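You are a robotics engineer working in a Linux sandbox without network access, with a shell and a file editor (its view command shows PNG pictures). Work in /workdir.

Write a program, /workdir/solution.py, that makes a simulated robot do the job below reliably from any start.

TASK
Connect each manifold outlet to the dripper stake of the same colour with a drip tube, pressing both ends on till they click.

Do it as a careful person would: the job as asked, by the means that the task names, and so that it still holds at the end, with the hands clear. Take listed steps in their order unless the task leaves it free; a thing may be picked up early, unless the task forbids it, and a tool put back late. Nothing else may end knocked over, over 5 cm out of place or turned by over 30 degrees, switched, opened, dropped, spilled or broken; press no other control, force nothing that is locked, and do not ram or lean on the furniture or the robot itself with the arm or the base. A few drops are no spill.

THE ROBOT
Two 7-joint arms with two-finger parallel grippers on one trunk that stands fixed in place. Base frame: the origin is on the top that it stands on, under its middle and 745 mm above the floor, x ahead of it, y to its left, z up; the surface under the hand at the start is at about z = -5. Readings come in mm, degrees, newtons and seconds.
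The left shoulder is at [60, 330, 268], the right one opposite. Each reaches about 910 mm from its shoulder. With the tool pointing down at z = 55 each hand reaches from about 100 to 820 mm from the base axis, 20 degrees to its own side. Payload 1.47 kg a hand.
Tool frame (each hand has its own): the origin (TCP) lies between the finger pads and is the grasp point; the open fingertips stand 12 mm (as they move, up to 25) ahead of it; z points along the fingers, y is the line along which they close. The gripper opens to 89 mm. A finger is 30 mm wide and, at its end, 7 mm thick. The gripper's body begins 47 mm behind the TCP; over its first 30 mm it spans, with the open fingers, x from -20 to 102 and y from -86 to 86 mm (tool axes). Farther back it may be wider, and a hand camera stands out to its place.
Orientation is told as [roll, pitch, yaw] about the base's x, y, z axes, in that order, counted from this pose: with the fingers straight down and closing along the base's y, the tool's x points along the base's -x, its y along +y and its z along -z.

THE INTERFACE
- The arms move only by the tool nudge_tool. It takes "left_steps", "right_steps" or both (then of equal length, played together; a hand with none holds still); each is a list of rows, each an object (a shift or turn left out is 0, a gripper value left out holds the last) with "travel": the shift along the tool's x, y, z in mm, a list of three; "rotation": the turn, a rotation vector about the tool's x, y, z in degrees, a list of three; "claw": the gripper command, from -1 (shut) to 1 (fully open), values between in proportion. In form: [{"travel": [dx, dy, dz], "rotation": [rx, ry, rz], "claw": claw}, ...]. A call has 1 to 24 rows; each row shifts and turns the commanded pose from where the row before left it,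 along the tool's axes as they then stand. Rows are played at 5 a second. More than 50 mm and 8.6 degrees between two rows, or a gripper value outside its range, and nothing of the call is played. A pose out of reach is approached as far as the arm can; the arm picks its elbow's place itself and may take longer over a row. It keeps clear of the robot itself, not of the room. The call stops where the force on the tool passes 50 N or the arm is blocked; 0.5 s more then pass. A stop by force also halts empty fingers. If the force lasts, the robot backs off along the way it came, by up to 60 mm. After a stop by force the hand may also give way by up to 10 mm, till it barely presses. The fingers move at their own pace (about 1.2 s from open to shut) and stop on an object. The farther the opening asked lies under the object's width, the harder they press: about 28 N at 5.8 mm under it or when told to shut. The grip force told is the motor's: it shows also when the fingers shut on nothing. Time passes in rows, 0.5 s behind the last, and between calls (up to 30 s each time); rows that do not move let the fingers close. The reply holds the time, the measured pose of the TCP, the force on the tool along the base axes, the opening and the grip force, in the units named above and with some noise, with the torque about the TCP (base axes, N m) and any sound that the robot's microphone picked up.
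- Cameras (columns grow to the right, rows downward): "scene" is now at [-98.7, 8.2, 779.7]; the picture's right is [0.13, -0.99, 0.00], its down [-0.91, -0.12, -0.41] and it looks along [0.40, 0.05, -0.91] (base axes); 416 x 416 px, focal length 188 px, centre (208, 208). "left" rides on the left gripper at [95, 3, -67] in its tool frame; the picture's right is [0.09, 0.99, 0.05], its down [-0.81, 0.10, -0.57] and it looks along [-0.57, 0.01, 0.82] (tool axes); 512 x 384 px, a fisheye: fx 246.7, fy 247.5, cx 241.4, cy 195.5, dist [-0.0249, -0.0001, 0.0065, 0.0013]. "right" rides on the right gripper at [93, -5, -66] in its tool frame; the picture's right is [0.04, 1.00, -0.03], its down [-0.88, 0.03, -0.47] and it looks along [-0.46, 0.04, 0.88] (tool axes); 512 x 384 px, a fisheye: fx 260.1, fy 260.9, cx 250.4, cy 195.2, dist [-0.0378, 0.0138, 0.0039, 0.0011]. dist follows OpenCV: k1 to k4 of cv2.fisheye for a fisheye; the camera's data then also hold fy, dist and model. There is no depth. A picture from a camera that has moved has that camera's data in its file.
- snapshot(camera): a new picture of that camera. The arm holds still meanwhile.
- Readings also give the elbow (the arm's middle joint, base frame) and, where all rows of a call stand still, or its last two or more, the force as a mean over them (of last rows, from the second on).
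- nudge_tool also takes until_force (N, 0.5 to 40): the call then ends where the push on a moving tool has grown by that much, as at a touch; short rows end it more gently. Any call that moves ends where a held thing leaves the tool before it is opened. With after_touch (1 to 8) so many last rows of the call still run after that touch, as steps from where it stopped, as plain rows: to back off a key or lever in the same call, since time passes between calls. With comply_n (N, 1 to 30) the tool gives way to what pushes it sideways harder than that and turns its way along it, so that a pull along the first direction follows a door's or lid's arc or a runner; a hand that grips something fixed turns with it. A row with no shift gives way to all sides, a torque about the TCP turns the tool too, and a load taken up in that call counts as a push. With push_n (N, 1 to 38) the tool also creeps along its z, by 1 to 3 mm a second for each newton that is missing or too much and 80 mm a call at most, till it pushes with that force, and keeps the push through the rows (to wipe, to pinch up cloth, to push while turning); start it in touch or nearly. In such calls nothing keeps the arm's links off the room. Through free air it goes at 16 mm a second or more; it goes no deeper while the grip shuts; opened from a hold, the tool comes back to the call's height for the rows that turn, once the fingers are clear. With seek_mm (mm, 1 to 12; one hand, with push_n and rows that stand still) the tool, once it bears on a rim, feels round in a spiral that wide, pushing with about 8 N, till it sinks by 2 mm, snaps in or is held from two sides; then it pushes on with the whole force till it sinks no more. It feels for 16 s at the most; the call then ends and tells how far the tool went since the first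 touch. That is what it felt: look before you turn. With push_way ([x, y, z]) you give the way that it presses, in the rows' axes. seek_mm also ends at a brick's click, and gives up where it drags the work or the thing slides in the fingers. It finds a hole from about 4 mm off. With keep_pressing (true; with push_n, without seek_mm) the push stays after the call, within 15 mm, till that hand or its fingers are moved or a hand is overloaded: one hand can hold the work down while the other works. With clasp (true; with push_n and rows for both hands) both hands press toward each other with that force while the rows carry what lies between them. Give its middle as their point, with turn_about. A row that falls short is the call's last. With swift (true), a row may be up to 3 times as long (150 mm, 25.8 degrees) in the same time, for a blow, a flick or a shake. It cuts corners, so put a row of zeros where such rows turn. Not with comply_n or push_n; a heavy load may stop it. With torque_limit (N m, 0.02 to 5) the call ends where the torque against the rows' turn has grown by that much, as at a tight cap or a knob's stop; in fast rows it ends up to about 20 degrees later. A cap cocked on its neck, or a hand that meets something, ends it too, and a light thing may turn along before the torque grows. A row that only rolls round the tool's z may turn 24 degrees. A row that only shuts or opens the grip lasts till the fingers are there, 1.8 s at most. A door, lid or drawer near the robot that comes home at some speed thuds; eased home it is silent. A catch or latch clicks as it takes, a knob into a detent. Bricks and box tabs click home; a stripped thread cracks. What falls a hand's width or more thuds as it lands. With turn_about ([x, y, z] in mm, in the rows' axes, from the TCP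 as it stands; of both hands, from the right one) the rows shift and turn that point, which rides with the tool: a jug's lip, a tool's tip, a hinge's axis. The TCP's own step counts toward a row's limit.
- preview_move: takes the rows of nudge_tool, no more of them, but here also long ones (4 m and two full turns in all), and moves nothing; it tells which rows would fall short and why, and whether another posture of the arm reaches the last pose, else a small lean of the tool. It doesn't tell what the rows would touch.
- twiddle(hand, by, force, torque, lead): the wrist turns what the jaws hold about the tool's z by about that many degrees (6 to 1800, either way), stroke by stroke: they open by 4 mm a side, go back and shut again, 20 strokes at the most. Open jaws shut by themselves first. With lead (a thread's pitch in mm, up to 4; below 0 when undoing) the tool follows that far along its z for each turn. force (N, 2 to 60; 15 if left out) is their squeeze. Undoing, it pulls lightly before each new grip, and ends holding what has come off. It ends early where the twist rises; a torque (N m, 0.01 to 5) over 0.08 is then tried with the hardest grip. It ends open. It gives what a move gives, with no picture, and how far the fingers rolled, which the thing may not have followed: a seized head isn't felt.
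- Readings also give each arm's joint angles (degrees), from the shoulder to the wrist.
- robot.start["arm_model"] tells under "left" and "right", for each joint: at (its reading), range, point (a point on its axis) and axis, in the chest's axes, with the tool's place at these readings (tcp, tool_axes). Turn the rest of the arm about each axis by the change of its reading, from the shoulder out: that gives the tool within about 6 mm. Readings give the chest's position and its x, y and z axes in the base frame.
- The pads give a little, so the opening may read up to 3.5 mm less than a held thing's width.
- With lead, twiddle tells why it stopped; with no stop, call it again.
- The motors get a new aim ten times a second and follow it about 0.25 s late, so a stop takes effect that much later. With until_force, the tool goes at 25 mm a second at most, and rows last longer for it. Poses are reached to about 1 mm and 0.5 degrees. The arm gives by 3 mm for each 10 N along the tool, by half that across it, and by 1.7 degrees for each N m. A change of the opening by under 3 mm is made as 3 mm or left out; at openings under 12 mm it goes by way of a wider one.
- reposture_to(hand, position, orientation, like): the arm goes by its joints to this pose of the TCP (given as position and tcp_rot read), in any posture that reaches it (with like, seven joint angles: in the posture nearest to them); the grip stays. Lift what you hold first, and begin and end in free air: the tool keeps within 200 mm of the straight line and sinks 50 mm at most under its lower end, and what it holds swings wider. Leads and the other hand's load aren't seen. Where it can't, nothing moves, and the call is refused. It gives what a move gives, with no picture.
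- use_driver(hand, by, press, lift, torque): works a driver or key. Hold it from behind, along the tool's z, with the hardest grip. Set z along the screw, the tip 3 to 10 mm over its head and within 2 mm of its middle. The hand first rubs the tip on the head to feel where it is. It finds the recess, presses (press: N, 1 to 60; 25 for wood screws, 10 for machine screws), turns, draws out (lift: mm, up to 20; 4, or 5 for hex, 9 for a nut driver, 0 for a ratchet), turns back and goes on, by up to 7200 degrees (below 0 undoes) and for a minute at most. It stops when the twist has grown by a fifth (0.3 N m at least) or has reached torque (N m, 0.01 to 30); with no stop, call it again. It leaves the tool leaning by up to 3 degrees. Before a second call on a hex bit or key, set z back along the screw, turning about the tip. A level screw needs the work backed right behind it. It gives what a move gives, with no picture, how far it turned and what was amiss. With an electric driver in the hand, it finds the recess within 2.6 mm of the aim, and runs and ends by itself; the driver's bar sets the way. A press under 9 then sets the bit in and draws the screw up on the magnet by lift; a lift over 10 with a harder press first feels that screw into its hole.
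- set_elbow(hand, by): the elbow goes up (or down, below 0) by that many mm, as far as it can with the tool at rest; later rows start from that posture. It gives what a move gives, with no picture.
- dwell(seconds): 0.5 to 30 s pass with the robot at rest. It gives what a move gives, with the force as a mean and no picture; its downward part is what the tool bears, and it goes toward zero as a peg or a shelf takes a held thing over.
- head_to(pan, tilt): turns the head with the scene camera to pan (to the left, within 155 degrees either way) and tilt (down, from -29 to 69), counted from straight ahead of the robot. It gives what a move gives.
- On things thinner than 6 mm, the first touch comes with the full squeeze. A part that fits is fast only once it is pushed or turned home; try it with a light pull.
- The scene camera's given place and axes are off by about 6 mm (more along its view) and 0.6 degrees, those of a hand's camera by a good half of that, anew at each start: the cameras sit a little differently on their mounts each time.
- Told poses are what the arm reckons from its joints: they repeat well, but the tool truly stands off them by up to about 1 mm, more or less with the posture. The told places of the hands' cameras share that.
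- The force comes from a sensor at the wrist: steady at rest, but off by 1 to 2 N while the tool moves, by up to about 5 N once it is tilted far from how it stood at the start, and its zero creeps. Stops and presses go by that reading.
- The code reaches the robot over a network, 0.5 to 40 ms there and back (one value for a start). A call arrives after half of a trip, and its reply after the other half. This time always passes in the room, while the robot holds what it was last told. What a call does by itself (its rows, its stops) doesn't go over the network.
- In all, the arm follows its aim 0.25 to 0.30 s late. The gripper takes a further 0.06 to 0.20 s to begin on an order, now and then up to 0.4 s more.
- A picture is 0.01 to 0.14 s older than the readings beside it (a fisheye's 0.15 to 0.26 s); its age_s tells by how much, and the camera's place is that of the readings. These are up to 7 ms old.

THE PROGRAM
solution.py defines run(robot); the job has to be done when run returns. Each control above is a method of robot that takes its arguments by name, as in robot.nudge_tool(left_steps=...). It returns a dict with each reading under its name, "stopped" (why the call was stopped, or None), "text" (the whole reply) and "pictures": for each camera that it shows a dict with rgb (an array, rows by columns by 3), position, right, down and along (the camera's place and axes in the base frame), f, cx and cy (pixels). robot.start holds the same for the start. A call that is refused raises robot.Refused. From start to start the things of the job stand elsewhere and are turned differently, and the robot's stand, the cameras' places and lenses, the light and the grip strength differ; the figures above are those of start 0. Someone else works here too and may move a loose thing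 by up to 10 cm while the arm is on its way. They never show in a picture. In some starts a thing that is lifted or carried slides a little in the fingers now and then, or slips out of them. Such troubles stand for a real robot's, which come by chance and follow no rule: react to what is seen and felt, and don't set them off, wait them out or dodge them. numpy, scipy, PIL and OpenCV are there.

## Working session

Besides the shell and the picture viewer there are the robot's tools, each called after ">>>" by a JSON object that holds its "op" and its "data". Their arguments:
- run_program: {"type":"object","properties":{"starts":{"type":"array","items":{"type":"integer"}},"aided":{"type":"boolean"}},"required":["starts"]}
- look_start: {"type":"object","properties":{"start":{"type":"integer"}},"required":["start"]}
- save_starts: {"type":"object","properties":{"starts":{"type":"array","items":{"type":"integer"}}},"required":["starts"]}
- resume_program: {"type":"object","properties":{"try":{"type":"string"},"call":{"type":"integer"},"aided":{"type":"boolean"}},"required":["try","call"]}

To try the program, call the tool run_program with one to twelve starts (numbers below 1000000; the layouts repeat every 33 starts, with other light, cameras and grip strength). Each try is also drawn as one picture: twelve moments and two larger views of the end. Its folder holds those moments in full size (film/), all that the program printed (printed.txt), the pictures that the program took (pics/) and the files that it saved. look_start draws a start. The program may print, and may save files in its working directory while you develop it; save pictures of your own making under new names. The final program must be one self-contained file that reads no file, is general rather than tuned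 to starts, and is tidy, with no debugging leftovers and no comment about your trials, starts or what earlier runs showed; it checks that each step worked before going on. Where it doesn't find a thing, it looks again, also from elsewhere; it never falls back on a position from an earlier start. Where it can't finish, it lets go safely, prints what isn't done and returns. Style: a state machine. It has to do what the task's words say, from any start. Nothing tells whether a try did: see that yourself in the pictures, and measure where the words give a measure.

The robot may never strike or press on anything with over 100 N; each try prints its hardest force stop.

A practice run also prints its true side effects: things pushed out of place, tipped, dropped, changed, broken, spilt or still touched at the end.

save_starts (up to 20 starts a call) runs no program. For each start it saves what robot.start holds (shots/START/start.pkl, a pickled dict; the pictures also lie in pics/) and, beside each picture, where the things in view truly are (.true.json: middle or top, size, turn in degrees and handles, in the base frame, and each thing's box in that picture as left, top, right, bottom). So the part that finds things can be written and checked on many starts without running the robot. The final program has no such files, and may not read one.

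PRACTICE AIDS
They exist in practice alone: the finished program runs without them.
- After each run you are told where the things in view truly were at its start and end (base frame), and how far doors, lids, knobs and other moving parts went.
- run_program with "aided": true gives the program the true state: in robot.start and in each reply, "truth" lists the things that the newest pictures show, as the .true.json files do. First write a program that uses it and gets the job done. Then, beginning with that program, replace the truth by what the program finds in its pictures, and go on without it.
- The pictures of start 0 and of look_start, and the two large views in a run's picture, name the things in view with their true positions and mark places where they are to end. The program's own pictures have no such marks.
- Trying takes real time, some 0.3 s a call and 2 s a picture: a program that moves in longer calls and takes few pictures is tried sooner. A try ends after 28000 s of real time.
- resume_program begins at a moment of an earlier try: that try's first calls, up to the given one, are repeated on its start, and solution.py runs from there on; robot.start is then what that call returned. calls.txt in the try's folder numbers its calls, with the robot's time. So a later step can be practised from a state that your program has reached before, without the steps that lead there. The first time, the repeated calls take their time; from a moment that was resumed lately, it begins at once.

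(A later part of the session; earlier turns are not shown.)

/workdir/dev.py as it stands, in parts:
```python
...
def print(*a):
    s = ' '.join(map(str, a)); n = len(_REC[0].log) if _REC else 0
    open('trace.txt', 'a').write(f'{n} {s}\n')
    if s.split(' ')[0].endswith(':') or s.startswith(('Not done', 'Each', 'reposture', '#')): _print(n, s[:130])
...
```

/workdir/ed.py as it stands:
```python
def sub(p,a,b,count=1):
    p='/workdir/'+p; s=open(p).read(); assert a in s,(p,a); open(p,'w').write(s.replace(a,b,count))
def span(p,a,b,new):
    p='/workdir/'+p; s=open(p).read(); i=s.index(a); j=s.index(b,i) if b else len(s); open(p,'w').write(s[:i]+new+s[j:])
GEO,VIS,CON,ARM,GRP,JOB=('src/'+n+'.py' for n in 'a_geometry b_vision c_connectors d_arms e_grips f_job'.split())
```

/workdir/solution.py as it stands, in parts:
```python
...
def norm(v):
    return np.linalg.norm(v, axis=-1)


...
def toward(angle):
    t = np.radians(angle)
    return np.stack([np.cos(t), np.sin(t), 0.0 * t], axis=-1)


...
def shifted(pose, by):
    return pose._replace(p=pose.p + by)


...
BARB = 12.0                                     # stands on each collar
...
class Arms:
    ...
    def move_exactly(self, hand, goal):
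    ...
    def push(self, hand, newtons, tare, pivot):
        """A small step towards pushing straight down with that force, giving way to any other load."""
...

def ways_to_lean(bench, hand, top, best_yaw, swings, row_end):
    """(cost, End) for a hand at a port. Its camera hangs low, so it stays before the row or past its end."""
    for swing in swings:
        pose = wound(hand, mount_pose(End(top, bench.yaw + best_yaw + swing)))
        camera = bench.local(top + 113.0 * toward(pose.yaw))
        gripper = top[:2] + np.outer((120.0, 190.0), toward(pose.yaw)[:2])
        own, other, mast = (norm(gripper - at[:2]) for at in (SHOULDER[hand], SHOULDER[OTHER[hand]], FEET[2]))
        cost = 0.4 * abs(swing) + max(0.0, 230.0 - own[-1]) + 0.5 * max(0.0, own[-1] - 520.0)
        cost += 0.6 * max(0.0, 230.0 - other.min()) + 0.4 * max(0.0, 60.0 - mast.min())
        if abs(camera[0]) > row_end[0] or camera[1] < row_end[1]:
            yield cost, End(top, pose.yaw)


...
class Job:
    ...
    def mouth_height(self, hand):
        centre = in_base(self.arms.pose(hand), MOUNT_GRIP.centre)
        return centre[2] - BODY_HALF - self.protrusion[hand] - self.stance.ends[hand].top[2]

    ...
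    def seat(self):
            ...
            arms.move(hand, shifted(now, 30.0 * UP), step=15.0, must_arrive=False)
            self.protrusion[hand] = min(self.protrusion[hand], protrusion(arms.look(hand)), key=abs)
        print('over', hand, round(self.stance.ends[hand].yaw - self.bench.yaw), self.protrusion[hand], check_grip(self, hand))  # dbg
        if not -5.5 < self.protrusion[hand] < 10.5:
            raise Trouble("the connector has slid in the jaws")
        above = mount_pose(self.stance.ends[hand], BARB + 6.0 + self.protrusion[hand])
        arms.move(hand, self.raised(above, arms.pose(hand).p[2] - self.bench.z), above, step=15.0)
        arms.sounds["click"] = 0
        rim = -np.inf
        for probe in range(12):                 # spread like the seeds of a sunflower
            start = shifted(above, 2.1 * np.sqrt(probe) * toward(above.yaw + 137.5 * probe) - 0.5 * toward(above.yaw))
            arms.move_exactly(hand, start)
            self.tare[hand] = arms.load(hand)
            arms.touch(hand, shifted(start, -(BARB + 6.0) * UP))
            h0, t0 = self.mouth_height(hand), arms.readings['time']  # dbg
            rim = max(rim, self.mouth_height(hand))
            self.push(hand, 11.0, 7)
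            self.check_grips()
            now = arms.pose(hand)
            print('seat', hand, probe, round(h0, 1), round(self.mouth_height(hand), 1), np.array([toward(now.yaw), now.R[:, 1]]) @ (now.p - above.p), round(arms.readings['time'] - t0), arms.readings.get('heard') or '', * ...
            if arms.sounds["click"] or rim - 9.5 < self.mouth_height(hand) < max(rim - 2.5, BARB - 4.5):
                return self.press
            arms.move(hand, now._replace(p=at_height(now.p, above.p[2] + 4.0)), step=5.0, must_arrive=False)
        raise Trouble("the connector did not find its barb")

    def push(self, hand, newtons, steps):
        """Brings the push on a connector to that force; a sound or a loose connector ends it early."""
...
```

>>> {"op": "run_program", "data": {"starts": [81,116,74,76,73,72,104,102,112,80,67,78], "aided": true}}

```text
start 81: the program ran to its end; ended at 877 s after 822 calls; force stops 0; side effects: none; picture: runs/038_start81/film.png
truly, at the start (base frame, mm): drip tube middle [8.0, 174.0, 1.0]; tube connector middle [56.0, 92.0, 6.0], turned -140.0 degrees; tube connector middle [100.0, 168.0, 6.0], turned -112.0 degrees; drip tube middle [256.0, 247.0, 1.0]; tube connector middle [236.0, 161.0, 6.0], turned 170.0 degrees; tube connector middle [278.0, 162.0, 6.0], turned 3.0 degrees; drip tube middle [529.0, 147.0, 1.0]; tube connector middle [428.0, 160.0, 6.0], turned -79.0 degrees; tube connector middle [488.0, 53.0, 6.0], turned 139.0 degrees; drip tube middle [332.0, -455.0, 3.0]; tube connector middle [238.0, -441.0, 6.0], turned 59.0 degrees; tube connector middle [310.0, -357.0, 7.0], turned 102.0 degrees; drip tube middle [398.0, -444.0, 1.0]; tube connector middle [385.0, -348.0, 6.0], turned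 172.0 degrees; tube connector middle [468.0, -382.0, 6.0], turned -30.0 degrees; white daisy plant middle [546.0, 487.0, 156.0], turned 8.0 degrees
truly, at the end (base frame, mm): drip tube middle [256.0, -34.0, 165.0]; tube connector middle [203.0, -44.0, 72.0], turned -119.0 degrees; tube connector middle [327.0, -76.0, 114.0], turned -72.0 degrees; drip tube middle [261.0, -19.0, 162.0]; tube connector middle [305.0, 73.0, 114.0], turned 87.0 degrees; tube connector middle [210.0, -93.0, 72.0], turned 100.0 degrees; drip tube middle [242.0, 19.0, 169.0]; tube connector middle [196.0, 6.0, 72.0], turned -84.0 degrees; tube connector middle [316.0, -2.0, 114.0], turned -57.0 degrees; drip tube middle [283.0, -174.0, 166.0]; tube connector middle [217.0, -142.0, 72.0], turned -75.0 degrees; tube connector middle [349.0, -224.0, 114.0], turned -106.0 degrees; drip tube middle [272.0, -182.0, 172.0]; tube connector middle [225.0, -192.0, 72.0], turned -126.0 degrees; tube connector middle [338.0, -150.0, 114.0], turned -105.0 degrees; white daisy plant middle [546.0, 487.0, 156.0], turned 8.0 degrees
90 take: the hanging connector is not where it was seen
822 Each outlet is connected to its stake.
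calls 822 real 1786 cpu 30

start 116: the program ran to its end; ended at 1971 s after 1787 calls; force stops 0; side effects: none; picture: runs/038_start116/film.png
truly, at the start (base frame, mm): drip tube middle [112.0, 199.0, 4.0]; tube connector middle [130.0, 107.0, 8.0], turned 29.0 degrees; tube connector middle [191.0, 154.0, 8.0], turned -149.0 degrees; drip tube middle [316.0, 174.0, 4.0]; tube connector middle [235.0, 124.0, 8.0], turned -31.0 degrees; tube connector middle [319.0, 78.0, 8.0], turned 157.0 degrees; drip tube middle [551.0, 109.0, 4.0]; tube connector middle [503.0, 32.0, 8.0], turned -14.0 degrees; tube connector middle [548.0, 27.0, 8.0], turned -34.0 degrees; drip tube middle [316.0, -479.0, 4.0]; tube connector middle [292.0, -399.0, 8.0], turned 4.0 degrees; tube connector middle [318.0, -392.0, 8.0], turned -180.0 degrees; drip tube middle [544.0, -429.0, 4.0]; tube connector middle [522.0, -341.0, 8.0], turned 175.0 degrees; tube connector middle [579.0, -349.0, 8.0], turned 2.0 degrees; white daisy plant middle [623.0, 391.0, 159.0], turned 3.0 degrees
truly, at the end (base frame, mm): drip tube middle [275.0, -60.0, 171.0]; tube connector middle [232.0, -58.0, 73.0], turned -68.0 degrees; tube connector middle [351.0, -75.0, 114.0], turned -60.0 degrees; drip tube middle [291.0, -241.0, 170.0]; tube connector middle [360.0, -225.0, 114.0], turned 67.0 degrees; tube connector middle [244.0, -257.0, 73.0], turned -23.0 degrees; drip tube middle [287.0, -102.0, 163.0]; tube connector middle [235.0, -108.0, 73.0], turned -75.0 degrees; tube connector middle [355.0, -150.0, 114.0], turned -58.0 degrees; drip tube middle [292.0, -85.0, 159.0]; tube connector middle [237.0, -157.0, 73.0], turned 179.0 degrees; tube connector middle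 [346.0, 0.0, 114.0], turned -97.0 degrees; drip tube middle [292.0, -256.0, 166.0]; tube connector middle [241.0, -207.0, 73.0], turned -59.0 degrees; tube connector middle [364.0, -301.0, 114.0], turned -38.0 degrees; white daisy plant middle [623.0, 391.0, 159.0], turned 3.0 degrees
130 bring: stopped in row 22 (left hand): the arm was blocked (arm near the other arm); the commanded pose is now the measured one
157 bring: the ports are out of reach
172 # laid left 8.2 45 15.0
341 seat: the connector did not find its barb
659 seat: the connector did not find its barb
853 seat: the connector did not find its barb
889 take: the left hand has lost its connector
934 take: the hanging connector is not where it was seen
970 bring: the right hand fell short of [ 363. -309.  181.]
1446 # laid right 2.8 -18 45.0
1644 seat: the connector did not find its barb
1787 Each outlet is connected to its stake.
calls 1787 real 4393 cpu 59

start 74: the program ran to its end; ended at 1017 s after 921 calls; force stops 0; side effects: none; picture: runs/038_start74/film.png
truly, at the start (base frame, mm): drip tube middle [191.0, 461.0, -5.0]; tube connector middle [184.0, 373.0, 0.0], turned 110.0 degrees; tube connector middle [228.0, 381.0, 0.0], turned -177.0 degrees; drip tube middle [281.0, 395.0, -5.0]; tube connector middle [272.0, 307.0, 0.0], turned 108.0 degrees; tube connector middle [316.0, 314.0, 0.0], turned -179.0 degrees; drip tube middle [570.0, 286.0, -5.0]; tube connector middle [485.0, 241.0, 0.0], turned -47.0 degrees; tube connector middle [564.0, 190.0, 0.0], turned 160.0 degrees; drip tube middle [81.0, -200.0, -5.0]; tube connector middle [9.0, -127.0, 0.0], turned -151.0 degrees; tube connector middle [132.0, -112.0, 0.0], turned -13.0 degrees; drip tube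 middle [227.0, -302.0, -5.0]; tube connector middle [211.0, -200.0, 0.0], turned 170.0 degrees; tube connector middle [327.0, -268.0, 0.0], turned -55.0 degrees; white daisy plant middle [716.0, 496.0, 150.0], turned -12.0 degrees
truly, at the end (base frame, mm): drip tube middle [269.0, 130.0, 156.0]; tube connector middle [199.0, 70.0, 66.0], turned -111.0 degrees; tube connector middle [345.0, 192.0, 108.0], turned -78.0 degrees; drip tube middle [261.0, 109.0, 158.0]; tube connector middle [209.0, 118.0, 66.0], turned -84.0 degrees; tube connector middle [314.0, 45.0, 108.0], turned -77.0 degrees; drip tube middle [226.0, -28.0, 166.0]; tube connector middle [178.0, -28.0, 66.0], turned -144.0 degrees; tube connector middle [299.0, -28.0, 108.0], turned -77.0 degrees; drip tube middle [234.0, -29.0, 161.0]; tube connector middle [283.0, -102.0, 108.0], turned 132.0 degrees; tube connector middle [189.0, 21.0, 66.0], turned 97.0 degrees; drip tube middle [264.0, 160.0, 163.0]; tube connector middle [330.0, 119.0, 108.0], turned 89.0 degrees; tube connector middle [220.0, 167.0, 66.0], turned 97.0 degrees; lobelia plant middle [499.0, -537.0, 111.0], turned -12.0 degrees
722 take: the hanging connector is not to be seen
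739 take: the hanging connector is not to be seen
756 take: the hanging connector is out of reach
769 # laid right 8.2 0 45.0
921 Each outlet is connected to its stake.
calls 921 real 1965 cpu 36

start 76: the program ran to its end; ended at 934 s after 955 calls; force stops 0; side effects: none; picture: runs/038_start76/film.png
truly, at the start (base frame, mm): drip tube middle [169.0, 11.0, -5.0]; tube connector middle [122.0, -73.0, 0.0], turned -13.0 degrees; tube connector middle [216.0, -71.0, 0.0], turned -170.0 degrees; drip tube middle [237.0, 151.0, -5.0]; tube connector middle [229.0, 55.0, 0.0], turned 11.0 degrees; tube connector middle [310.0, 95.0, 0.0], turned -149.0 degrees; drip tube middle [444.0, 67.0, -5.0]; tube connector middle [444.0, -30.0, 0.0], turned 19.0 degrees; tube connector middle [533.0, 26.0, 0.0], turned -131.0 degrees; drip tube middle [103.0, -586.0, -5.0]; tube connector middle [91.0, -492.0, 0.0], turned 171.0 degrees; tube connector middle [177.0, -526.0, 0.0], turned -38.0 degrees; drip tube middle [318.0, -641.0, -5.0]; tube connector middle [310.0, -556.0, 0.0], turned 125.0 degrees; tube connector middle [354.0, -561.0, 0.0], turned -5.0 degrees
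truly, at the end (base frame, mm): drip tube middle [255.0, -162.0, 160.0]; tube connector middle [329.0, -187.0, 106.0], turned 98.0 degrees; tube connector middle [211.0, -161.0, 64.0], turned 58.0 degrees; drip tube middle [255.0, -357.0, 156.0]; tube connector middle [209.0, -361.0, 65.0], turned -11.0 degrees; tube connector middle [327.0, -337.0, 106.0], turned -36.0 degrees; drip tube middle [270.0, -217.0, 161.0]; tube connector middle [211.0, -211.0, 65.0], turned -140.0 degrees; tube connector middle [328.0, -262.0, 106.0], turned -67.0 degrees; drip tube middle [255.0, -362.0, 159.0]; tube connector middle [210.0, -312.0, 65.0], turned -136.0 degrees; tube connector middle [327.0, -412.0, 106.0], turned -114.0 degrees; drip tube middle [263.0, -184.0, 150.0]; tube connector middle [329.0, -113.0, 106.0], turned 84.0 degrees; tube connector middle [210.0, -261.0, 65.0], turned -4.0 degrees; white daisy plant middle [633.0, 259.0, 151.0], turned -1.0 degrees
592 take: the hanging connector is not to be seen
955 Each outlet is connected to its stake.
calls 955 real 2121 cpu 35

start 73: the program ran to its end; ended at 1008 s after 922 calls; force stops 0; side effects: none; picture: runs/038_start73/film.png
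truly, at the start (base frame, mm): drip tube middle [185.0, 215.0, -5.0]; tube connector middle [133.0, 145.0, 0.0], turned -17.0 degrees; tube connector middle [174.0, 129.0, 0.0], turned 151.0 degrees; drip tube middle [317.0, 209.0, -5.0]; tube connector middle [252.0, 153.0, 0.0], turned 118.0 degrees; tube connector middle [283.0, 129.0, 0.0], turned -29.0 degrees; drip tube middle [473.0, 152.0, -5.0]; tube connector middle [514.0, 69.0, 0.0], turned 49.0 degrees; tube connector middle [552.0, 120.0, 0.0], turned -37.0 degrees; drip tube middle [288.0, -458.0, -3.0]; tube connector middle [368.0, -446.0, 1.0], turned 128.0 degrees; tube connector middle [358.0, -416.0, -1.0], turned 119.0 degrees; drip tube middle [455.0, -413.0, -5.0]; tube connector middle [392.0, -347.0, 0.0], turned -160.0 degrees; tube connector middle [472.0, -321.0, 0.0], turned 6.0 degrees
truly, at the end (base frame, mm): drip tube middle [275.0, 5.0, 160.0]; tube connector middle [229.0, -10.0, 64.0], turned -101.0 degrees; tube connector middle [350.0, -12.0, 105.0], turned -83.0 degrees; drip tube middle [295.0, -32.0, 152.0]; tube connector middle [336.0, 61.0, 105.0], turned 88.0 degrees; tube connector middle [248.0, -108.0, 64.0], turned 91.0 degrees; drip tube middle [290.0, -53.0, 157.0]; tube connector middle [239.0, -59.0, 64.0], turned -63.0 degrees; tube connector middle [364.0, -86.0, 105.0], turned -49.0 degrees; drip tube middle [321.0, -181.0, 158.0]; tube connector middle [391.0, -233.0, 105.0], turned 93.0 degrees; tube connector middle [257.0, -157.0, 64.0], turned 68.0 degrees; drip tube middle [311.0, -185.0, 162.0]; tube connector middle [378.0, -160.0, 105.0], turned 92.0 degrees; tube connector middle [266.0, -206.0, 64.0], turned 58.0 degrees; white daisy plant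 middle [562.0, 484.0, 151.0], turned 11.0 degrees
382 take: the hanging connector is not to be seen
403 take: the hanging connector is out of reach
422 take: the hanging connector is not to be seen
435 # laid right 8.2 -45 45.0
922 Each outlet is connected to its stake.
calls 922 real 1955 cpu 37

start 72: the program ran to its end; ended at 1414 s after 1276 calls; force stops 0; side effects: none; picture: runs/038_start72/film.png
truly, at the start (base frame, mm): drip tube middle [151.0, 539.0, 3.0]; tube connector middle [98.0, 460.0, 7.0], turned -17.0 degrees; tube connector middle [189.0, 451.0, 7.0], turned -174.0 degrees; drip tube middle [343.0, 570.0, 5.0]; tube connector middle [347.0, 489.0, 8.0], turned -20.0 degrees; tube connector middle [307.0, 492.0, 7.0], turned -19.0 degrees; drip tube middle [498.0, 468.0, 3.0]; tube connector middle [414.0, 453.0, 7.0], turned 112.0 degrees; tube connector middle [424.0, 423.0, 7.0], turned 60.0 degrees; drip tube middle [198.0, -301.0, 3.0]; tube connector middle [222.0, -220.0, 7.0], turned -29.0 degrees; tube connector middle [262.0, -238.0, 7.0], turned 139.0 degrees; drip tube middle [525.0, -91.0, 3.0]; tube connector middle [466.0, -25.0, 7.0], turned -158.0 degrees; tube connector middle [526.0, 1.0, 7.0], turned 18.0 degrees; white daisy plant middle [692.0, 617.0, 158.0], turned -5.0 degrees
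truly, at the end (base frame, mm): drip tube middle [285.0, 228.0, 168.0]; tube connector middle [241.0, 228.0, 73.0], turned -37.0 degrees; tube connector middle [356.0, 194.0, 114.0], turned -72.0 degrees; drip tube middle [289.0, 196.0, 161.0]; tube connector middle [362.0, 268.0, 114.0], turned 67.0 degrees; tube connector middle [233.0, 129.0, 73.0], turned 53.0 degrees; drip tube middle [277.0, 22.0, 166.0]; tube connector middle [338.0, -30.0, 114.0], turned 92.0 degrees; tube connector middle [229.0, 79.0, 73.0], turned -174.0 degrees; drip tube middle [269.0, 23.0, 169.0]; tube connector middle [224.0, 29.0, 73.0], turned -92.0 degrees; tube connector middle [344.0, 44.0, 114.0], turned -120.0 degrees; drip tube middle [285.0, 146.0, 171.0]; tube connector middle [237.0, 179.0, 73.0], turned -70.0 degrees; tube connector middle [350.0, 119.0, 114.0], turned -122.0 degrees; lobelia plant middle [606.0, -436.0, 119.0], turned -5.0 degrees
415 press: the connector did not click on
910 seat: the connector did not find its barb
967 take: the hanging connector is out of reach
1111 seat: the connector did not find its barb
1276 Each outlet is connected to its stake.
calls 1276 real 3071 cpu 44

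start 104: the program ran to its end; ended at 1104 s after 984 calls; force stops 0; side effects: none; picture: runs/038_start104/film.png
truly, at the start (base frame, mm): drip tube middle [230.0, 257.0, 5.0]; tube connector middle [130.0, 251.0, 5.0], turned -88.0 degrees; tube connector middle [200.0, 162.0, 5.0], turned 154.0 degrees; drip tube middle [257.0, 281.0, 1.0]; tube connector middle [299.0, 216.0, 5.0], turned 35.0 degrees; tube connector middle [322.0, 218.0, 5.0], turned 46.0 degrees; drip tube middle [598.0, 180.0, 3.0]; tube connector middle [571.0, 100.0, 5.0], turned 164.0 degrees; tube connector middle [540.0, 125.0, 6.0], turned 155.0 degrees; drip tube middle [255.0, -396.0, 1.0]; tube connector middle [244.0, -307.0, 5.0], turned 170.0 degrees; tube connector middle [291.0, -318.0, 5.0], turned -5.0 degrees; drip tube middle [419.0, -371.0, 1.0]; tube connector middle [336.0, -357.0, 5.0], turned -132.0 degrees; tube connector middle [390.0, -269.0, 5.0], turned 19.0 degrees; white daisy plant middle [652.0, 502.0, 156.0], turned 2.0 degrees
truly, at the end (base frame, mm): drip tube middle [301.0, -132.0, 169.0]; tube connector middle [370.0, -106.0, 112.0], turned 76.0 degrees; tube connector middle [253.0, -135.0, 70.0], turned 91.0 degrees; drip tube middle [308.0, -131.0, 166.0]; tube connector middle [372.0, -181.0, 112.0], turned 94.0 degrees; tube connector middle [252.0, -85.0, 70.0], turned 112.0 degrees; drip tube middle [303.0, -14.0, 166.0]; tube connector middle [368.0, -31.0, 112.0], turned 115.0 degrees; tube connector middle [249.0, 15.0, 71.0], turned -155.0 degrees; drip tube middle [293.0, 70.0, 168.0]; tube connector middle [366.0, 44.0, 112.0], turned 107.0 degrees; tube connector middle [247.0, 65.0, 71.0], turned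 71.0 degrees; drip tube middle [306.0, 32.0, 159.0]; tube connector middle [250.0, -35.0, 70.0], turned -117.0 degrees; tube connector middle [363.0, 119.0, 112.0], turned -92.0 degrees; white daisy plant middle [652.0, 502.0, 156.0], turned 2.0 degrees
80 take: the hanging connector is not to be seen
432 take: the left hand has lost its connector
797 # parted left [314.5 209.7   5.7] 0.0
984 Each outlet is connected to its stake.
calls 984 real 2067 cpu 42

start 102: the program ran to its end; ended at 1020 s after 934 calls; force stops 0; side effects: none; picture: runs/038_start102/film.png
truly, at the start (base frame, mm): drip tube middle [149.0, 207.0, -1.0]; tube connector middle [77.0, 155.0, 4.0], turned -25.0 degrees; tube connector middle [140.0, 112.0, 4.0], turned 152.0 degrees; drip tube middle [232.0, 253.0, -1.0]; tube connector middle [205.0, 159.0, 4.0], turned -16.0 degrees; tube connector middle [281.0, 182.0, 4.0], turned -168.0 degrees; drip tube middle [380.0, 278.0, -1.0]; tube connector middle [357.0, 187.0, 4.0], turned 1.0 degrees; tube connector middle [420.0, 199.0, 4.0], turned 9.0 degrees; drip tube middle [180.0, -486.0, -1.0]; tube connector middle [152.0, -395.0, 4.0], turned -179.0 degrees; tube connector middle [228.0, -410.0, 4.0], turned -10.0 degrees; drip tube middle [340.0, -465.0, -1.0]; tube connector middle [349.0, -371.0, 4.0], turned 172.0 degrees; tube connector middle [421.0, -421.0, 4.0], turned -47.0 degrees
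truly, at the end (base frame, mm): drip tube middle [257.0, -195.0, 164.0]; tube connector middle [325.0, -240.0, 111.0], turned 78.0 degrees; tube connector middle [211.0, -136.0, 69.0], turned 87.0 degrees; drip tube middle [255.0, -191.0, 165.0]; tube connector middle [328.0, -165.0, 110.0], turned 107.0 degrees; tube connector middle [209.0, -186.0, 69.0], turned 78.0 degrees; drip tube middle [271.0, -44.0, 166.0]; tube connector middle [215.0, -36.0, 69.0], turned -88.0 degrees; tube connector middle [331.0, -90.0, 111.0], turned -67.0 degrees; drip tube middle [267.0, -10.0, 157.0]; tube connector middle [337.0, 59.0, 111.0], turned 105.0 degrees; tube connector middle [213.0, -86.0, 69.0], turned 68.0 degrees; drip tube middle [263.0, 23.0, 162.0]; tube connector middle [334.0, -15.0, 111.0], turned 102.0 degrees; tube connector middle [217.0, 14.0, 69.0], turned 67.0 degrees; lobelia plant middle [611.0, -633.0, 115.0], turned -2.0 degrees
934 Each outlet is connected to its stake.
calls 934 real 2039 cpu 34

start 112: the program ran to its end; ended at 1490 s after 1335 calls; force stops 0; side effects: none; picture: runs/038_start112/film.png
truly, at the start (base frame, mm): drip tube middle [208.0, 452.0, -2.0]; tube connector middle [148.0, 379.0, 2.0], turned -12.0 degrees; tube connector middle [235.0, 361.0, 2.0], turned 172.0 degrees; drip tube middle [354.0, 433.0, 2.0]; tube connector middle [352.0, 351.0, 3.0], turned -148.0 degrees; tube connector middle [372.0, 354.0, 2.0], turned -164.0 degrees; drip tube middle [434.0, 421.0, -2.0]; tube connector middle [459.0, 338.0, 2.0], turned 95.0 degrees; tube connector middle [496.0, 359.0, 2.0], turned -152.0 degrees; drip tube middle [202.0, -220.0, -2.0]; tube connector middle [207.0, -131.0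, 2.0], turned 150.0 degrees; tube connector middle [256.0, -151.0, 2.0], turned 152.0 degrees; drip tube middle [354.0, -253.0, -2.0]; tube connector middle [326.0, -161.0, 2.0], turned 8.0 degrees; tube connector middle [418.0, -185.0, 2.0], turned -25.0 degrees
truly, at the end (base frame, mm): drip tube middle [296.0, 209.0, 163.0]; tube connector middle [249.0, 213.0, 66.0], turned -108.0 degrees; tube connector middle [362.0, 172.0, 107.0], turned -122.0 degrees; drip tube middle [276.0, 8.0, 159.0]; tube connector middle [333.0, -51.0, 107.0], turned 123.0 degrees; tube connector middle [229.0, 64.0, 66.0], turned 148.0 degrees; drip tube middle [301.0, 179.0, 156.0]; tube connector middle [236.0, 113.0, 66.0], turned -85.0 degrees; tube connector middle [372.0, 247.0, 107.0], turned -73.0 degrees; drip tube middle [268.0, 2.0, 161.0]; tube connector middle [223.0, 14.0, 66.0], turned -111.0 degrees; tube connector middle [343.0, 24.0, 107.0], turned -121.0 degrees; drip tube middle [280.0, 101.0, 126.0]; tube connector middle [353.0, 98.0, 107.0], turned 114.0 degrees; tube connector middle [242.0, 163.0, 66.0], turned -178.0 degrees; lobelia plant middle [581.0, -469.0, 114.0], turned -8.0 degrees
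214 seat: the connector did not find its barb
267 take: the hanging connector is out of reach
295 take: the hanging connector is out of reach
593 seat: the connector did not find its barb
1070 # parted left [362.5 346.8   2.4] 0.0
1117 # laid left 2.8 0 45.0
1154 # parted right [579.5  12.6   2.4] 18.0
1219 take: the hanging connector is not where it was seen
1335 Each outlet is connected to its stake.
calls 1335 real 2897 cpu 48

start 80: the program ran to its end; ended at 1056 s after 972 calls; force stops 0; side effects: none; picture: runs/038_start80/film.png
truly, at the start (base frame, mm): drip tube middle [243.0, 333.0, 2.0]; tube connector middle [194.0, 261.0, 6.0], turned -22.0 degrees; tube connector middle [235.0, 246.0, 6.0], turned 163.0 degrees; drip tube middle [301.0, 443.0, 2.0]; tube connector middle [312.0, 352.0, 6.0], turned 8.0 degrees; tube connector middle [363.0, 384.0, 6.0], turned 29.0 degrees; drip tube middle [531.0, 363.0, 2.0]; tube connector middle [561.0, 278.0, 6.0], turned 34.0 degrees; tube connector middle [600.0, 312.0, 6.0], turned -145.0 degrees; drip tube middle [92.0, -118.0, 2.0]; tube connector middle [147.0, -47.0, 6.0], turned 123.0 degrees; tube connector middle [167.0, -86.0, 6.0], turned 143.0 degrees; drip tube middle [233.0, -217.0, 2.0]; tube connector middle [207.0, -141.0, 6.0], turned -14.0 degrees; tube connector middle [240.0, -129.0, 6.0], turned 10.0 degrees
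truly, at the end (base frame, mm): drip tube middle [276.0, -12.0, 170.0]; tube connector middle [224.0, -12.0, 70.0], turned -122.0 degrees; tube connector middle [344.0, -17.0, 111.0], turned -115.0 degrees; drip tube middle [316.0, 168.0, 167.0]; tube connector middle [274.0, 182.0, 70.0], turned -63.0 degrees; tube connector middle [381.0, 128.0, 111.0], turned -76.0 degrees; drip tube middle [322.0, 134.0, 159.0]; tube connector middle [400.0, 200.0, 111.0], turned 80.0 degrees; tube connector middle [249.0, 85.0, 70.0], turned 66.0 degrees; drip tube middle [308.0, 116.0, 163.0]; tube connector middle [363.0, 55.0, 111.0], turned 82.0 degrees; tube connector middle [261.0, 133.0, 70.0], turned 138.0 degrees; drip tube middle [263.0, -29.0, 159.0]; tube connector middle [325.0, -90.0, 111.0], turned 130.0 degrees; tube connector middle [236.0, 36.0, 70.0], turned -169.0 degrees; lobelia plant middle [521.0, -535.0, 118.0], turned -14.0 degrees
836 seat: the connector did not find its barb
972 Each outlet is connected to its stake.
calls 972 real 2199 cpu 34

start 67: the program ran to its end; ended at 1267 s after 1161 calls; force stops 0; side effects: none; picture: runs/038_start67/film.png
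truly, at the start (base frame, mm): drip tube middle [83.0, 121.0, 0.0]; tube connector middle [128.0, 50.0, 4.0], turned 55.0 degrees; tube connector middle [155.0, 70.0, 4.0], turned -136.0 degrees; drip tube middle [343.0, 269.0, 0.0]; tube connector middle [260.0, 226.0, 4.0], turned -46.0 degrees; tube connector middle [324.0, 178.0, 4.0], turned 150.0 degrees; drip tube middle [479.0, 222.0, 0.0]; tube connector middle [456.0, 136.0, 4.0], turned -175.0 degrees; tube connector middle [521.0, 140.0, 4.0], turned -162.0 degrees; drip tube middle [355.0, -449.0, 0.0]; tube connector middle [290.0, -391.0, 4.0], turned -140.0 degrees; tube connector middle [327.0, -367.0, 4.0], turned 21.0 degrees; drip tube middle [549.0, -382.0, 0.0]; tube connector middle [492.0, -314.0, 4.0], turned 20.0 degrees; tube connector middle [574.0, -292.0, 4.0], turned -23.0 degrees
truly, at the end (base frame, mm): drip tube middle [290.0, -19.0, 160.0]; tube connector middle [337.0, 75.0, 112.0], turned 85.0 degrees; tube connector middle [257.0, -98.0, 70.0], turned 87.0 degrees; drip tube middle [302.0, -65.0, 169.0]; tube connector middle [372.0, -70.0, 112.0], turned 105.0 degrees; tube connector middle [245.0, -49.0, 70.0], turned 98.0 degrees; drip tube middle [283.0, 6.0, 166.0]; tube connector middle [233.0, 0.0, 70.0], turned 140.0 degrees; tube connector middle [354.0, 3.0, 112.0], turned -124.0 degrees; drip tube middle [327.0, -184.0, 166.0]; tube connector middle [268.0, -146.0, 70.0], turned -99.0 degrees; tube connector middle [406.0, -216.0, 112.0], turned -101.0 degrees; drip tube middle [318.0, -152.0, 159.0]; tube connector middle [389.0, -143.0, 112.0], turned 116.0 degrees; tube connector middle [280.0, -195.0, 70.0], turned 41.0 degrees; white daisy plant middle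 [541.0, 510.0, 155.0], turned 13.0 degrees
358 seat: the connector did not find its barb
505 seat: the connector did not find its barb
557 take: the hanging connector is out of reach
1161 Each outlet is connected to its stake.
calls 1161 real 2572 cpu 38

start 78: the program ran to its end; ended at 1139 s after 1046 calls; force stops 0; side effects: none; picture: runs/038_start78/film.png
truly, at the start (base frame, mm): drip tube middle [232.0, 246.0, -1.0]; tube connector middle [181.0, 175.0, 3.0], turned -12.0 degrees; tube connector middle [273.0, 152.0, 3.0], turned -170.0 degrees; drip tube middle [316.0, 284.0, -1.0]; tube connector middle [295.0, 198.0, 3.0], turned 83.0 degrees; tube connector middle [339.0, 199.0, 3.0], turned 169.0 degrees; drip tube middle [396.0, 318.0, -1.0]; tube connector middle [388.0, 229.0, 3.0], turned 21.0 degrees; tube connector middle [430.0, 237.0, 3.0], turned -178.0 degrees; drip tube middle [304.0, -329.0, -1.0]; tube connector middle [226.0, -287.0, 3.0], turned 66.0 degrees; tube connector middle [266.0, -246.0, 3.0], turned 42.0 degrees; drip tube middle [522.0, -273.0, -1.0]; tube connector middle [586.0, -207.0, 3.0], turned -27.0 degrees; white daisy plant middle [634.0, 491.0, 154.0], turned 2.0 degrees; white daisy nursery pot middle [636.0, 497.0, 56.0], turned -91.0 degrees
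truly, at the end (base frame, mm): drip tube middle [290.0, -28.0, 169.0]; tube connector middle [354.0, -45.0, 111.0], turned 90.0 degrees; tube connector middle [235.0, 1.0, 69.0], turned 82.0 degrees; drip tube middle [286.0, 27.0, 160.0]; tube connector middle [236.0, -49.0, 69.0], turned -87.0 degrees; tube connector middle [349.0, 105.0, 111.0], turned -67.0 degrees; drip tube middle [278.0, 56.0, 167.0]; tube connector middle [233.0, 51.0, 69.0], turned -145.0 degrees; tube connector middle [351.0, 30.0, 111.0], turned -100.0 degrees; drip tube middle [295.0, -135.0, 165.0]; tube connector middle [360.0, -194.0, 111.0], turned 83.0 degrees; tube connector middle [238.0, -99.0, 69.0], turned 78.0 degrees; drip tube middle [303.0, -160.0, 156.0]; tube connector middle [240.0, -149.0, 70.0], turned -117.0 degrees; tube connector middle [357.0, -119.0, 111.0], turned -116.0 degrees; white daisy plant middle [634.0, 491.0, 154.0], turned 2.0 degrees
543 seat: the connector did not find its barb
1046 Each outlet is connected to its stake.
calls 1046 real 2353 cpu 35
```

```bash
cd /workdir && cat > t44.py <<'E'
import glob,sys,collections
C=collections.Counter()
for f in sorted(glob.glob(f'runs/{int(sys.argv[1]):03d}*/trace.txt')):
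    cur=None
    for l in open(f):
        w=l.replace('[',' ').replace(']',' ').split()
        if w[1]=='over': cur=[f[14:-10],w[0],w[2][0],w[3],'pr',w[4],'nym',*w[6:9],w[-1],'|']; n=0
        elif w[1]=='seat': cur.append(f'{float(w[4]):.1f}>{float(w[5]):.1f}'); n+=1
        elif cur and w[1] in('seat:','press'):
            C[n if w[1]=='press' else 'fail']+=1
            if w[1]=='seat:' or n>4: print(*cur,'FAIL' if w[1]=='seat:' else 'ok')
            last=cur; cur=None
        elif w[1]=='press:': print(*last,'NOCLICK')
print(C)
E
python t44.py 38
```

```text
112 121 r 230 pr -1.5 nym 0.7 -0.6 -0.4 0/1 | 8.6>7.9 11.3>11.2 11.5>11.4 11.6>11.5 11.2>11.3 11.1>11.1 11.2>11.3 11.2>11.1 11.4>11.3 11.0>10.7 11.4>11.3 11.2>11.1 FAIL
112 504 r -108 pr -1.0 nym 1.4 -0.6 -0.2 0/3 | 9.3>7.9 9.0>7.9 11.9>11.9 12.0>11.9 11.6>11.7 12.0>11.9 11.8>11.7 11.7>11.7 12.0>11.6 11.7>11.6 11.9>11.8 11.7>11.7 FAIL
116 255 r 115 pr 0.0 nym 0.2 0.3 0.1 0/0 | 9.9>8.0 13.2>13.1 13.1>13.0 13.0>13.0 13.3>13.2 13.0>13.0 13.1>13.0 13.0>13.1 12.8>12.7 13.2>12.8 12.9>12.8 12.9>12.5 FAIL
116 427 l 108 pr -1.5 nym 0.9 -0.8 -2.4 0/8 | 9.5>8.2 9.9>7.9 12.0>12.1 12.5>12.5 10.2>6.4 ok
116 582 l -245 pr -1.0 nym -1.2 -0.5 -1.7 0/2 | 10.8>8.5 12.5>12.5 12.8>12.7 13.0>12.9 12.7>12.3 12.8>12.9 12.7>12.7 12.6>12.6 13.0>12.8 12.4>12.3 12.8>12.8 12.7>13.0 FAIL
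116 754 r -102 pr -2.0 nym 3.6 -0.3 -0.9 0/8 | 14.0>13.9 14.0>14.1 14.0>14.0 14.2>14.1 13.5>13.4 5.6>2.7 13.9>13.9 13.7>13.6 2.8>2.8 13.3>13.3 5.5>2.9 6.4>2.6 FAIL
116 1547 r 150 pr 1.5 nym -10.5 0.5 2.3 0/4 | 13.2>13.2 10.7>1.8 10.9>2.4 13.7>13.7 2.3>2.2 13.7>13.5 2.2>2.2 5.7>2.0 13.3>13.1 1.8>1.7 8.5>4.0 4.1>3.7 FAIL
67 273 r 190 pr -0.5 nym -0.1 -0.4 0.4 0/1 | 10.4>8.3 12.9>13.1 12.7>12.8 12.8>12.7 12.9>12.5 12.8>12.8 12.9>13.1 12.8>12.8 12.6>12.6 12.8>12.4 12.5>12.5 12.4>12.4 FAIL
67 413 r 190 pr -1.0 nym -0.5 -0.5 0.4 0/1 | 10.9>8.8 13.1>13.2 13.2>13.3 12.9>12.9 13.1>12.7 13.2>12.8 12.9>12.9 12.7>12.8 13.1>12.6 12.8>12.4 13.0>12.6 12.7>12.6 FAIL
67 742 l -230 pr -0.5 nym -4.2 -0.1 -0.4 0/1 | 12.4>12.3 12.2>12.2 12.5>12.3 12.2>12.3 12.5>12.5 11.1>6.4 ok
72 403 r 190 pr 1.0 nym -14.1 -0.3 1.5 0/2 | 0.6>-0.6 NOCLICK
72 828 r -108 pr -1.5 nym 1.4 -0.4 -1.4 0/2 | 9.0>8.2 9.9>7.9 11.8>11.8 11.8>11.7 11.6>12.1 11.9>11.8 11.8>11.8 11.7>11.8 11.9>12.1 11.7>11.7 12.0>11.7 12.0>11.9 FAIL
72 1028 r -102 pr 0.5 nym 0.7 0.1 0.1 0/3 | 8.5>7.8 11.6>11.7 11.6>11.3 11.4>11.6 11.6>11.5 11.3>11.2 11.6>11.6 11.8>11.8 11.3>11.0 11.5>11.6 11.1>11.4 11.4>11.3 FAIL
72 1201 r -108 pr -1.0 nym 0.9 0.2 0.6 0/5 | 11.2>9.0 10.8>9.2 12.9>12.9 12.9>12.9 11.4>9.0 ok
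73 658 l -210 pr 6.0 nym 5.2 0.1 6.7 0/4 | 11.2>11.1 11.1>11.0 11.0>11.0 10.9>10.9 9.0>4.9 ok
78 454 l 108 pr -1.0 nym 1.2 -0.3 -0.8 0/1 | 10.4>8.6 11.0>8.7 11.3>9.0 12.3>12.2 12.3>12.3 12.3>12.3 12.4>12.3 12.0>12.1 12.2>12.2 12.2>12.2 12.0>12.1 12.1>12.1 FAIL
80 750 l -170 pr -1.5 nym -1. 0.1 0.3 0/0 | 13.4>12.9 13.0>13.3 13.1>12.9 12.9>13.0 13.1>13.2 13.1>13.0 12.9>12.9 12.9>13.1 13.0>12.9 12.6>12.4 12.9>12.7 12.5>12.5 FAIL
Counter({1: 101, 2: 13, 'fail': 12, 3: 6, 5: 3, 4: 2, 6: 1})
```

```bash
cd /workdir && cat runs/038*/trace.txt | sed 's/[][]/ /g' | awk '$2=="seat"{h=$6; t=$5} $2=="press"{print h}' | sort -n | awk 'NR<8||NR%12==0' | paste -s; python - <<'E'
import sys; sys.path.insert(0,'/workdir')
from ed import *
span(JOB,'''        rim = -np.inf
''','''            arms.move_exactly(hand, start)''','''        rim = BARB
        for spot in probing_spots(above.yaw):
            start = shifted(above, spot)
''')
sub(JOB,'self.push(hand, 11.0, 7)','self.push(hand, 11.0, 5)')
sub(JOB,"print('seat', hand, probe,","print('seat', hand, round(norm(spot)),")
sub(JOB,'rim - 9.5 < self.mouth_height(hand) < max(rim - 2.5, BARB - 4.5)','2.6 < rim - self.mouth_height(hand) < 9.5')
sub(GRP,'''def ways_to_lean(''','''def probing_spots(yaw):
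    """Shifts at which to feel for a barb; the middle is tried again once the rim's height is known."""
    lattice = 2.9 * np.array(list(product(range(-2, 3), repeat=2))) @ toward(yaw + np.array([0.0, 60.0]))
    spots = sorted(lattice[norm(lattice) < 6.0], key=norm)
    return np.array(spots[:2] + spots[:1] + spots[2:]) - 0.5 * toward(yaw)


def ways_to_lean(''')
E
cat > mkfinal.sh <<'E'
#!/bin/bash
cat src/*.py | grep -v '# dbg$' > solution.py
python -m pyflakes solution.py 2>/dev/null; awk 'length>120{print FILENAME":"FNR": "length}' solution.py; python -c "import solution"; wc -l solution.py
E
chmod +x mkfinal.sh; ./mkfinal.sh; python -c "
from solution import *
print(probing_spots(0.)[:,:2].round(1).tolist())"; cat runs/038*/trace.txt | sed 's/[][]/ /g' | awk '$2=="seat"{x=$7; y=$8; h=$3} $2=="press"{n[h]++; sx[h]+=x; sy[h]+=y; qx[h]+=x*x; qy[h]+=y*y} END{for(h in n) print h,n[h],sx[h]/n[h],sy[h]/n[h],sqrt(qx[h]/n[h]),sqrt(qy[h]/n[h])}'; python t32.py 38 | tail -12 | cut -c1-150
```

```text
-0.6	3.9	4.6	4.9	5.0	5.1	5.2	5.5	5.9	6.2	6.4	6.6	6.8	7.2	7.5	7.9	9.0
1587 solution.py
[[-0.5, 0.0], [-1.9, 2.5], [-0.5, 0.0], [0.9, -2.5], [-3.4, 0.0], [-2.0, -2.5], [1.0, 2.5], [2.4, 0.0], [-4.8, 2.5], [-0.5, 5.0], [-0.5, -5.0], [3.8, -2.5], [-4.9, -2.5], [3.9, 2.5], [-3.4, 5.0], [2.4, -5.0], [-6.3, 0.0], [-3.4, -5.0], [2.4, 5.0], [5.3, 0.0]]
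left 64 -0.721875 0.121875 1.47436 0.621742
right 62 -0.253226 -0.196774 1.6698 0.812205
125 Counter({0.2: 44, -0.2: 40, 0.0: 20, 0.5: 11, -0.5: 10})
[[-0.5 -8.  -1.6 12. ]
 [-0.5 -5.  -0.9 13.2]
 [ 0.  -3.  -0.4 17. ]
 [ 0.5 -2.   0.  22. ]
 [ 0.5  1.   0.2 28. ]]
```

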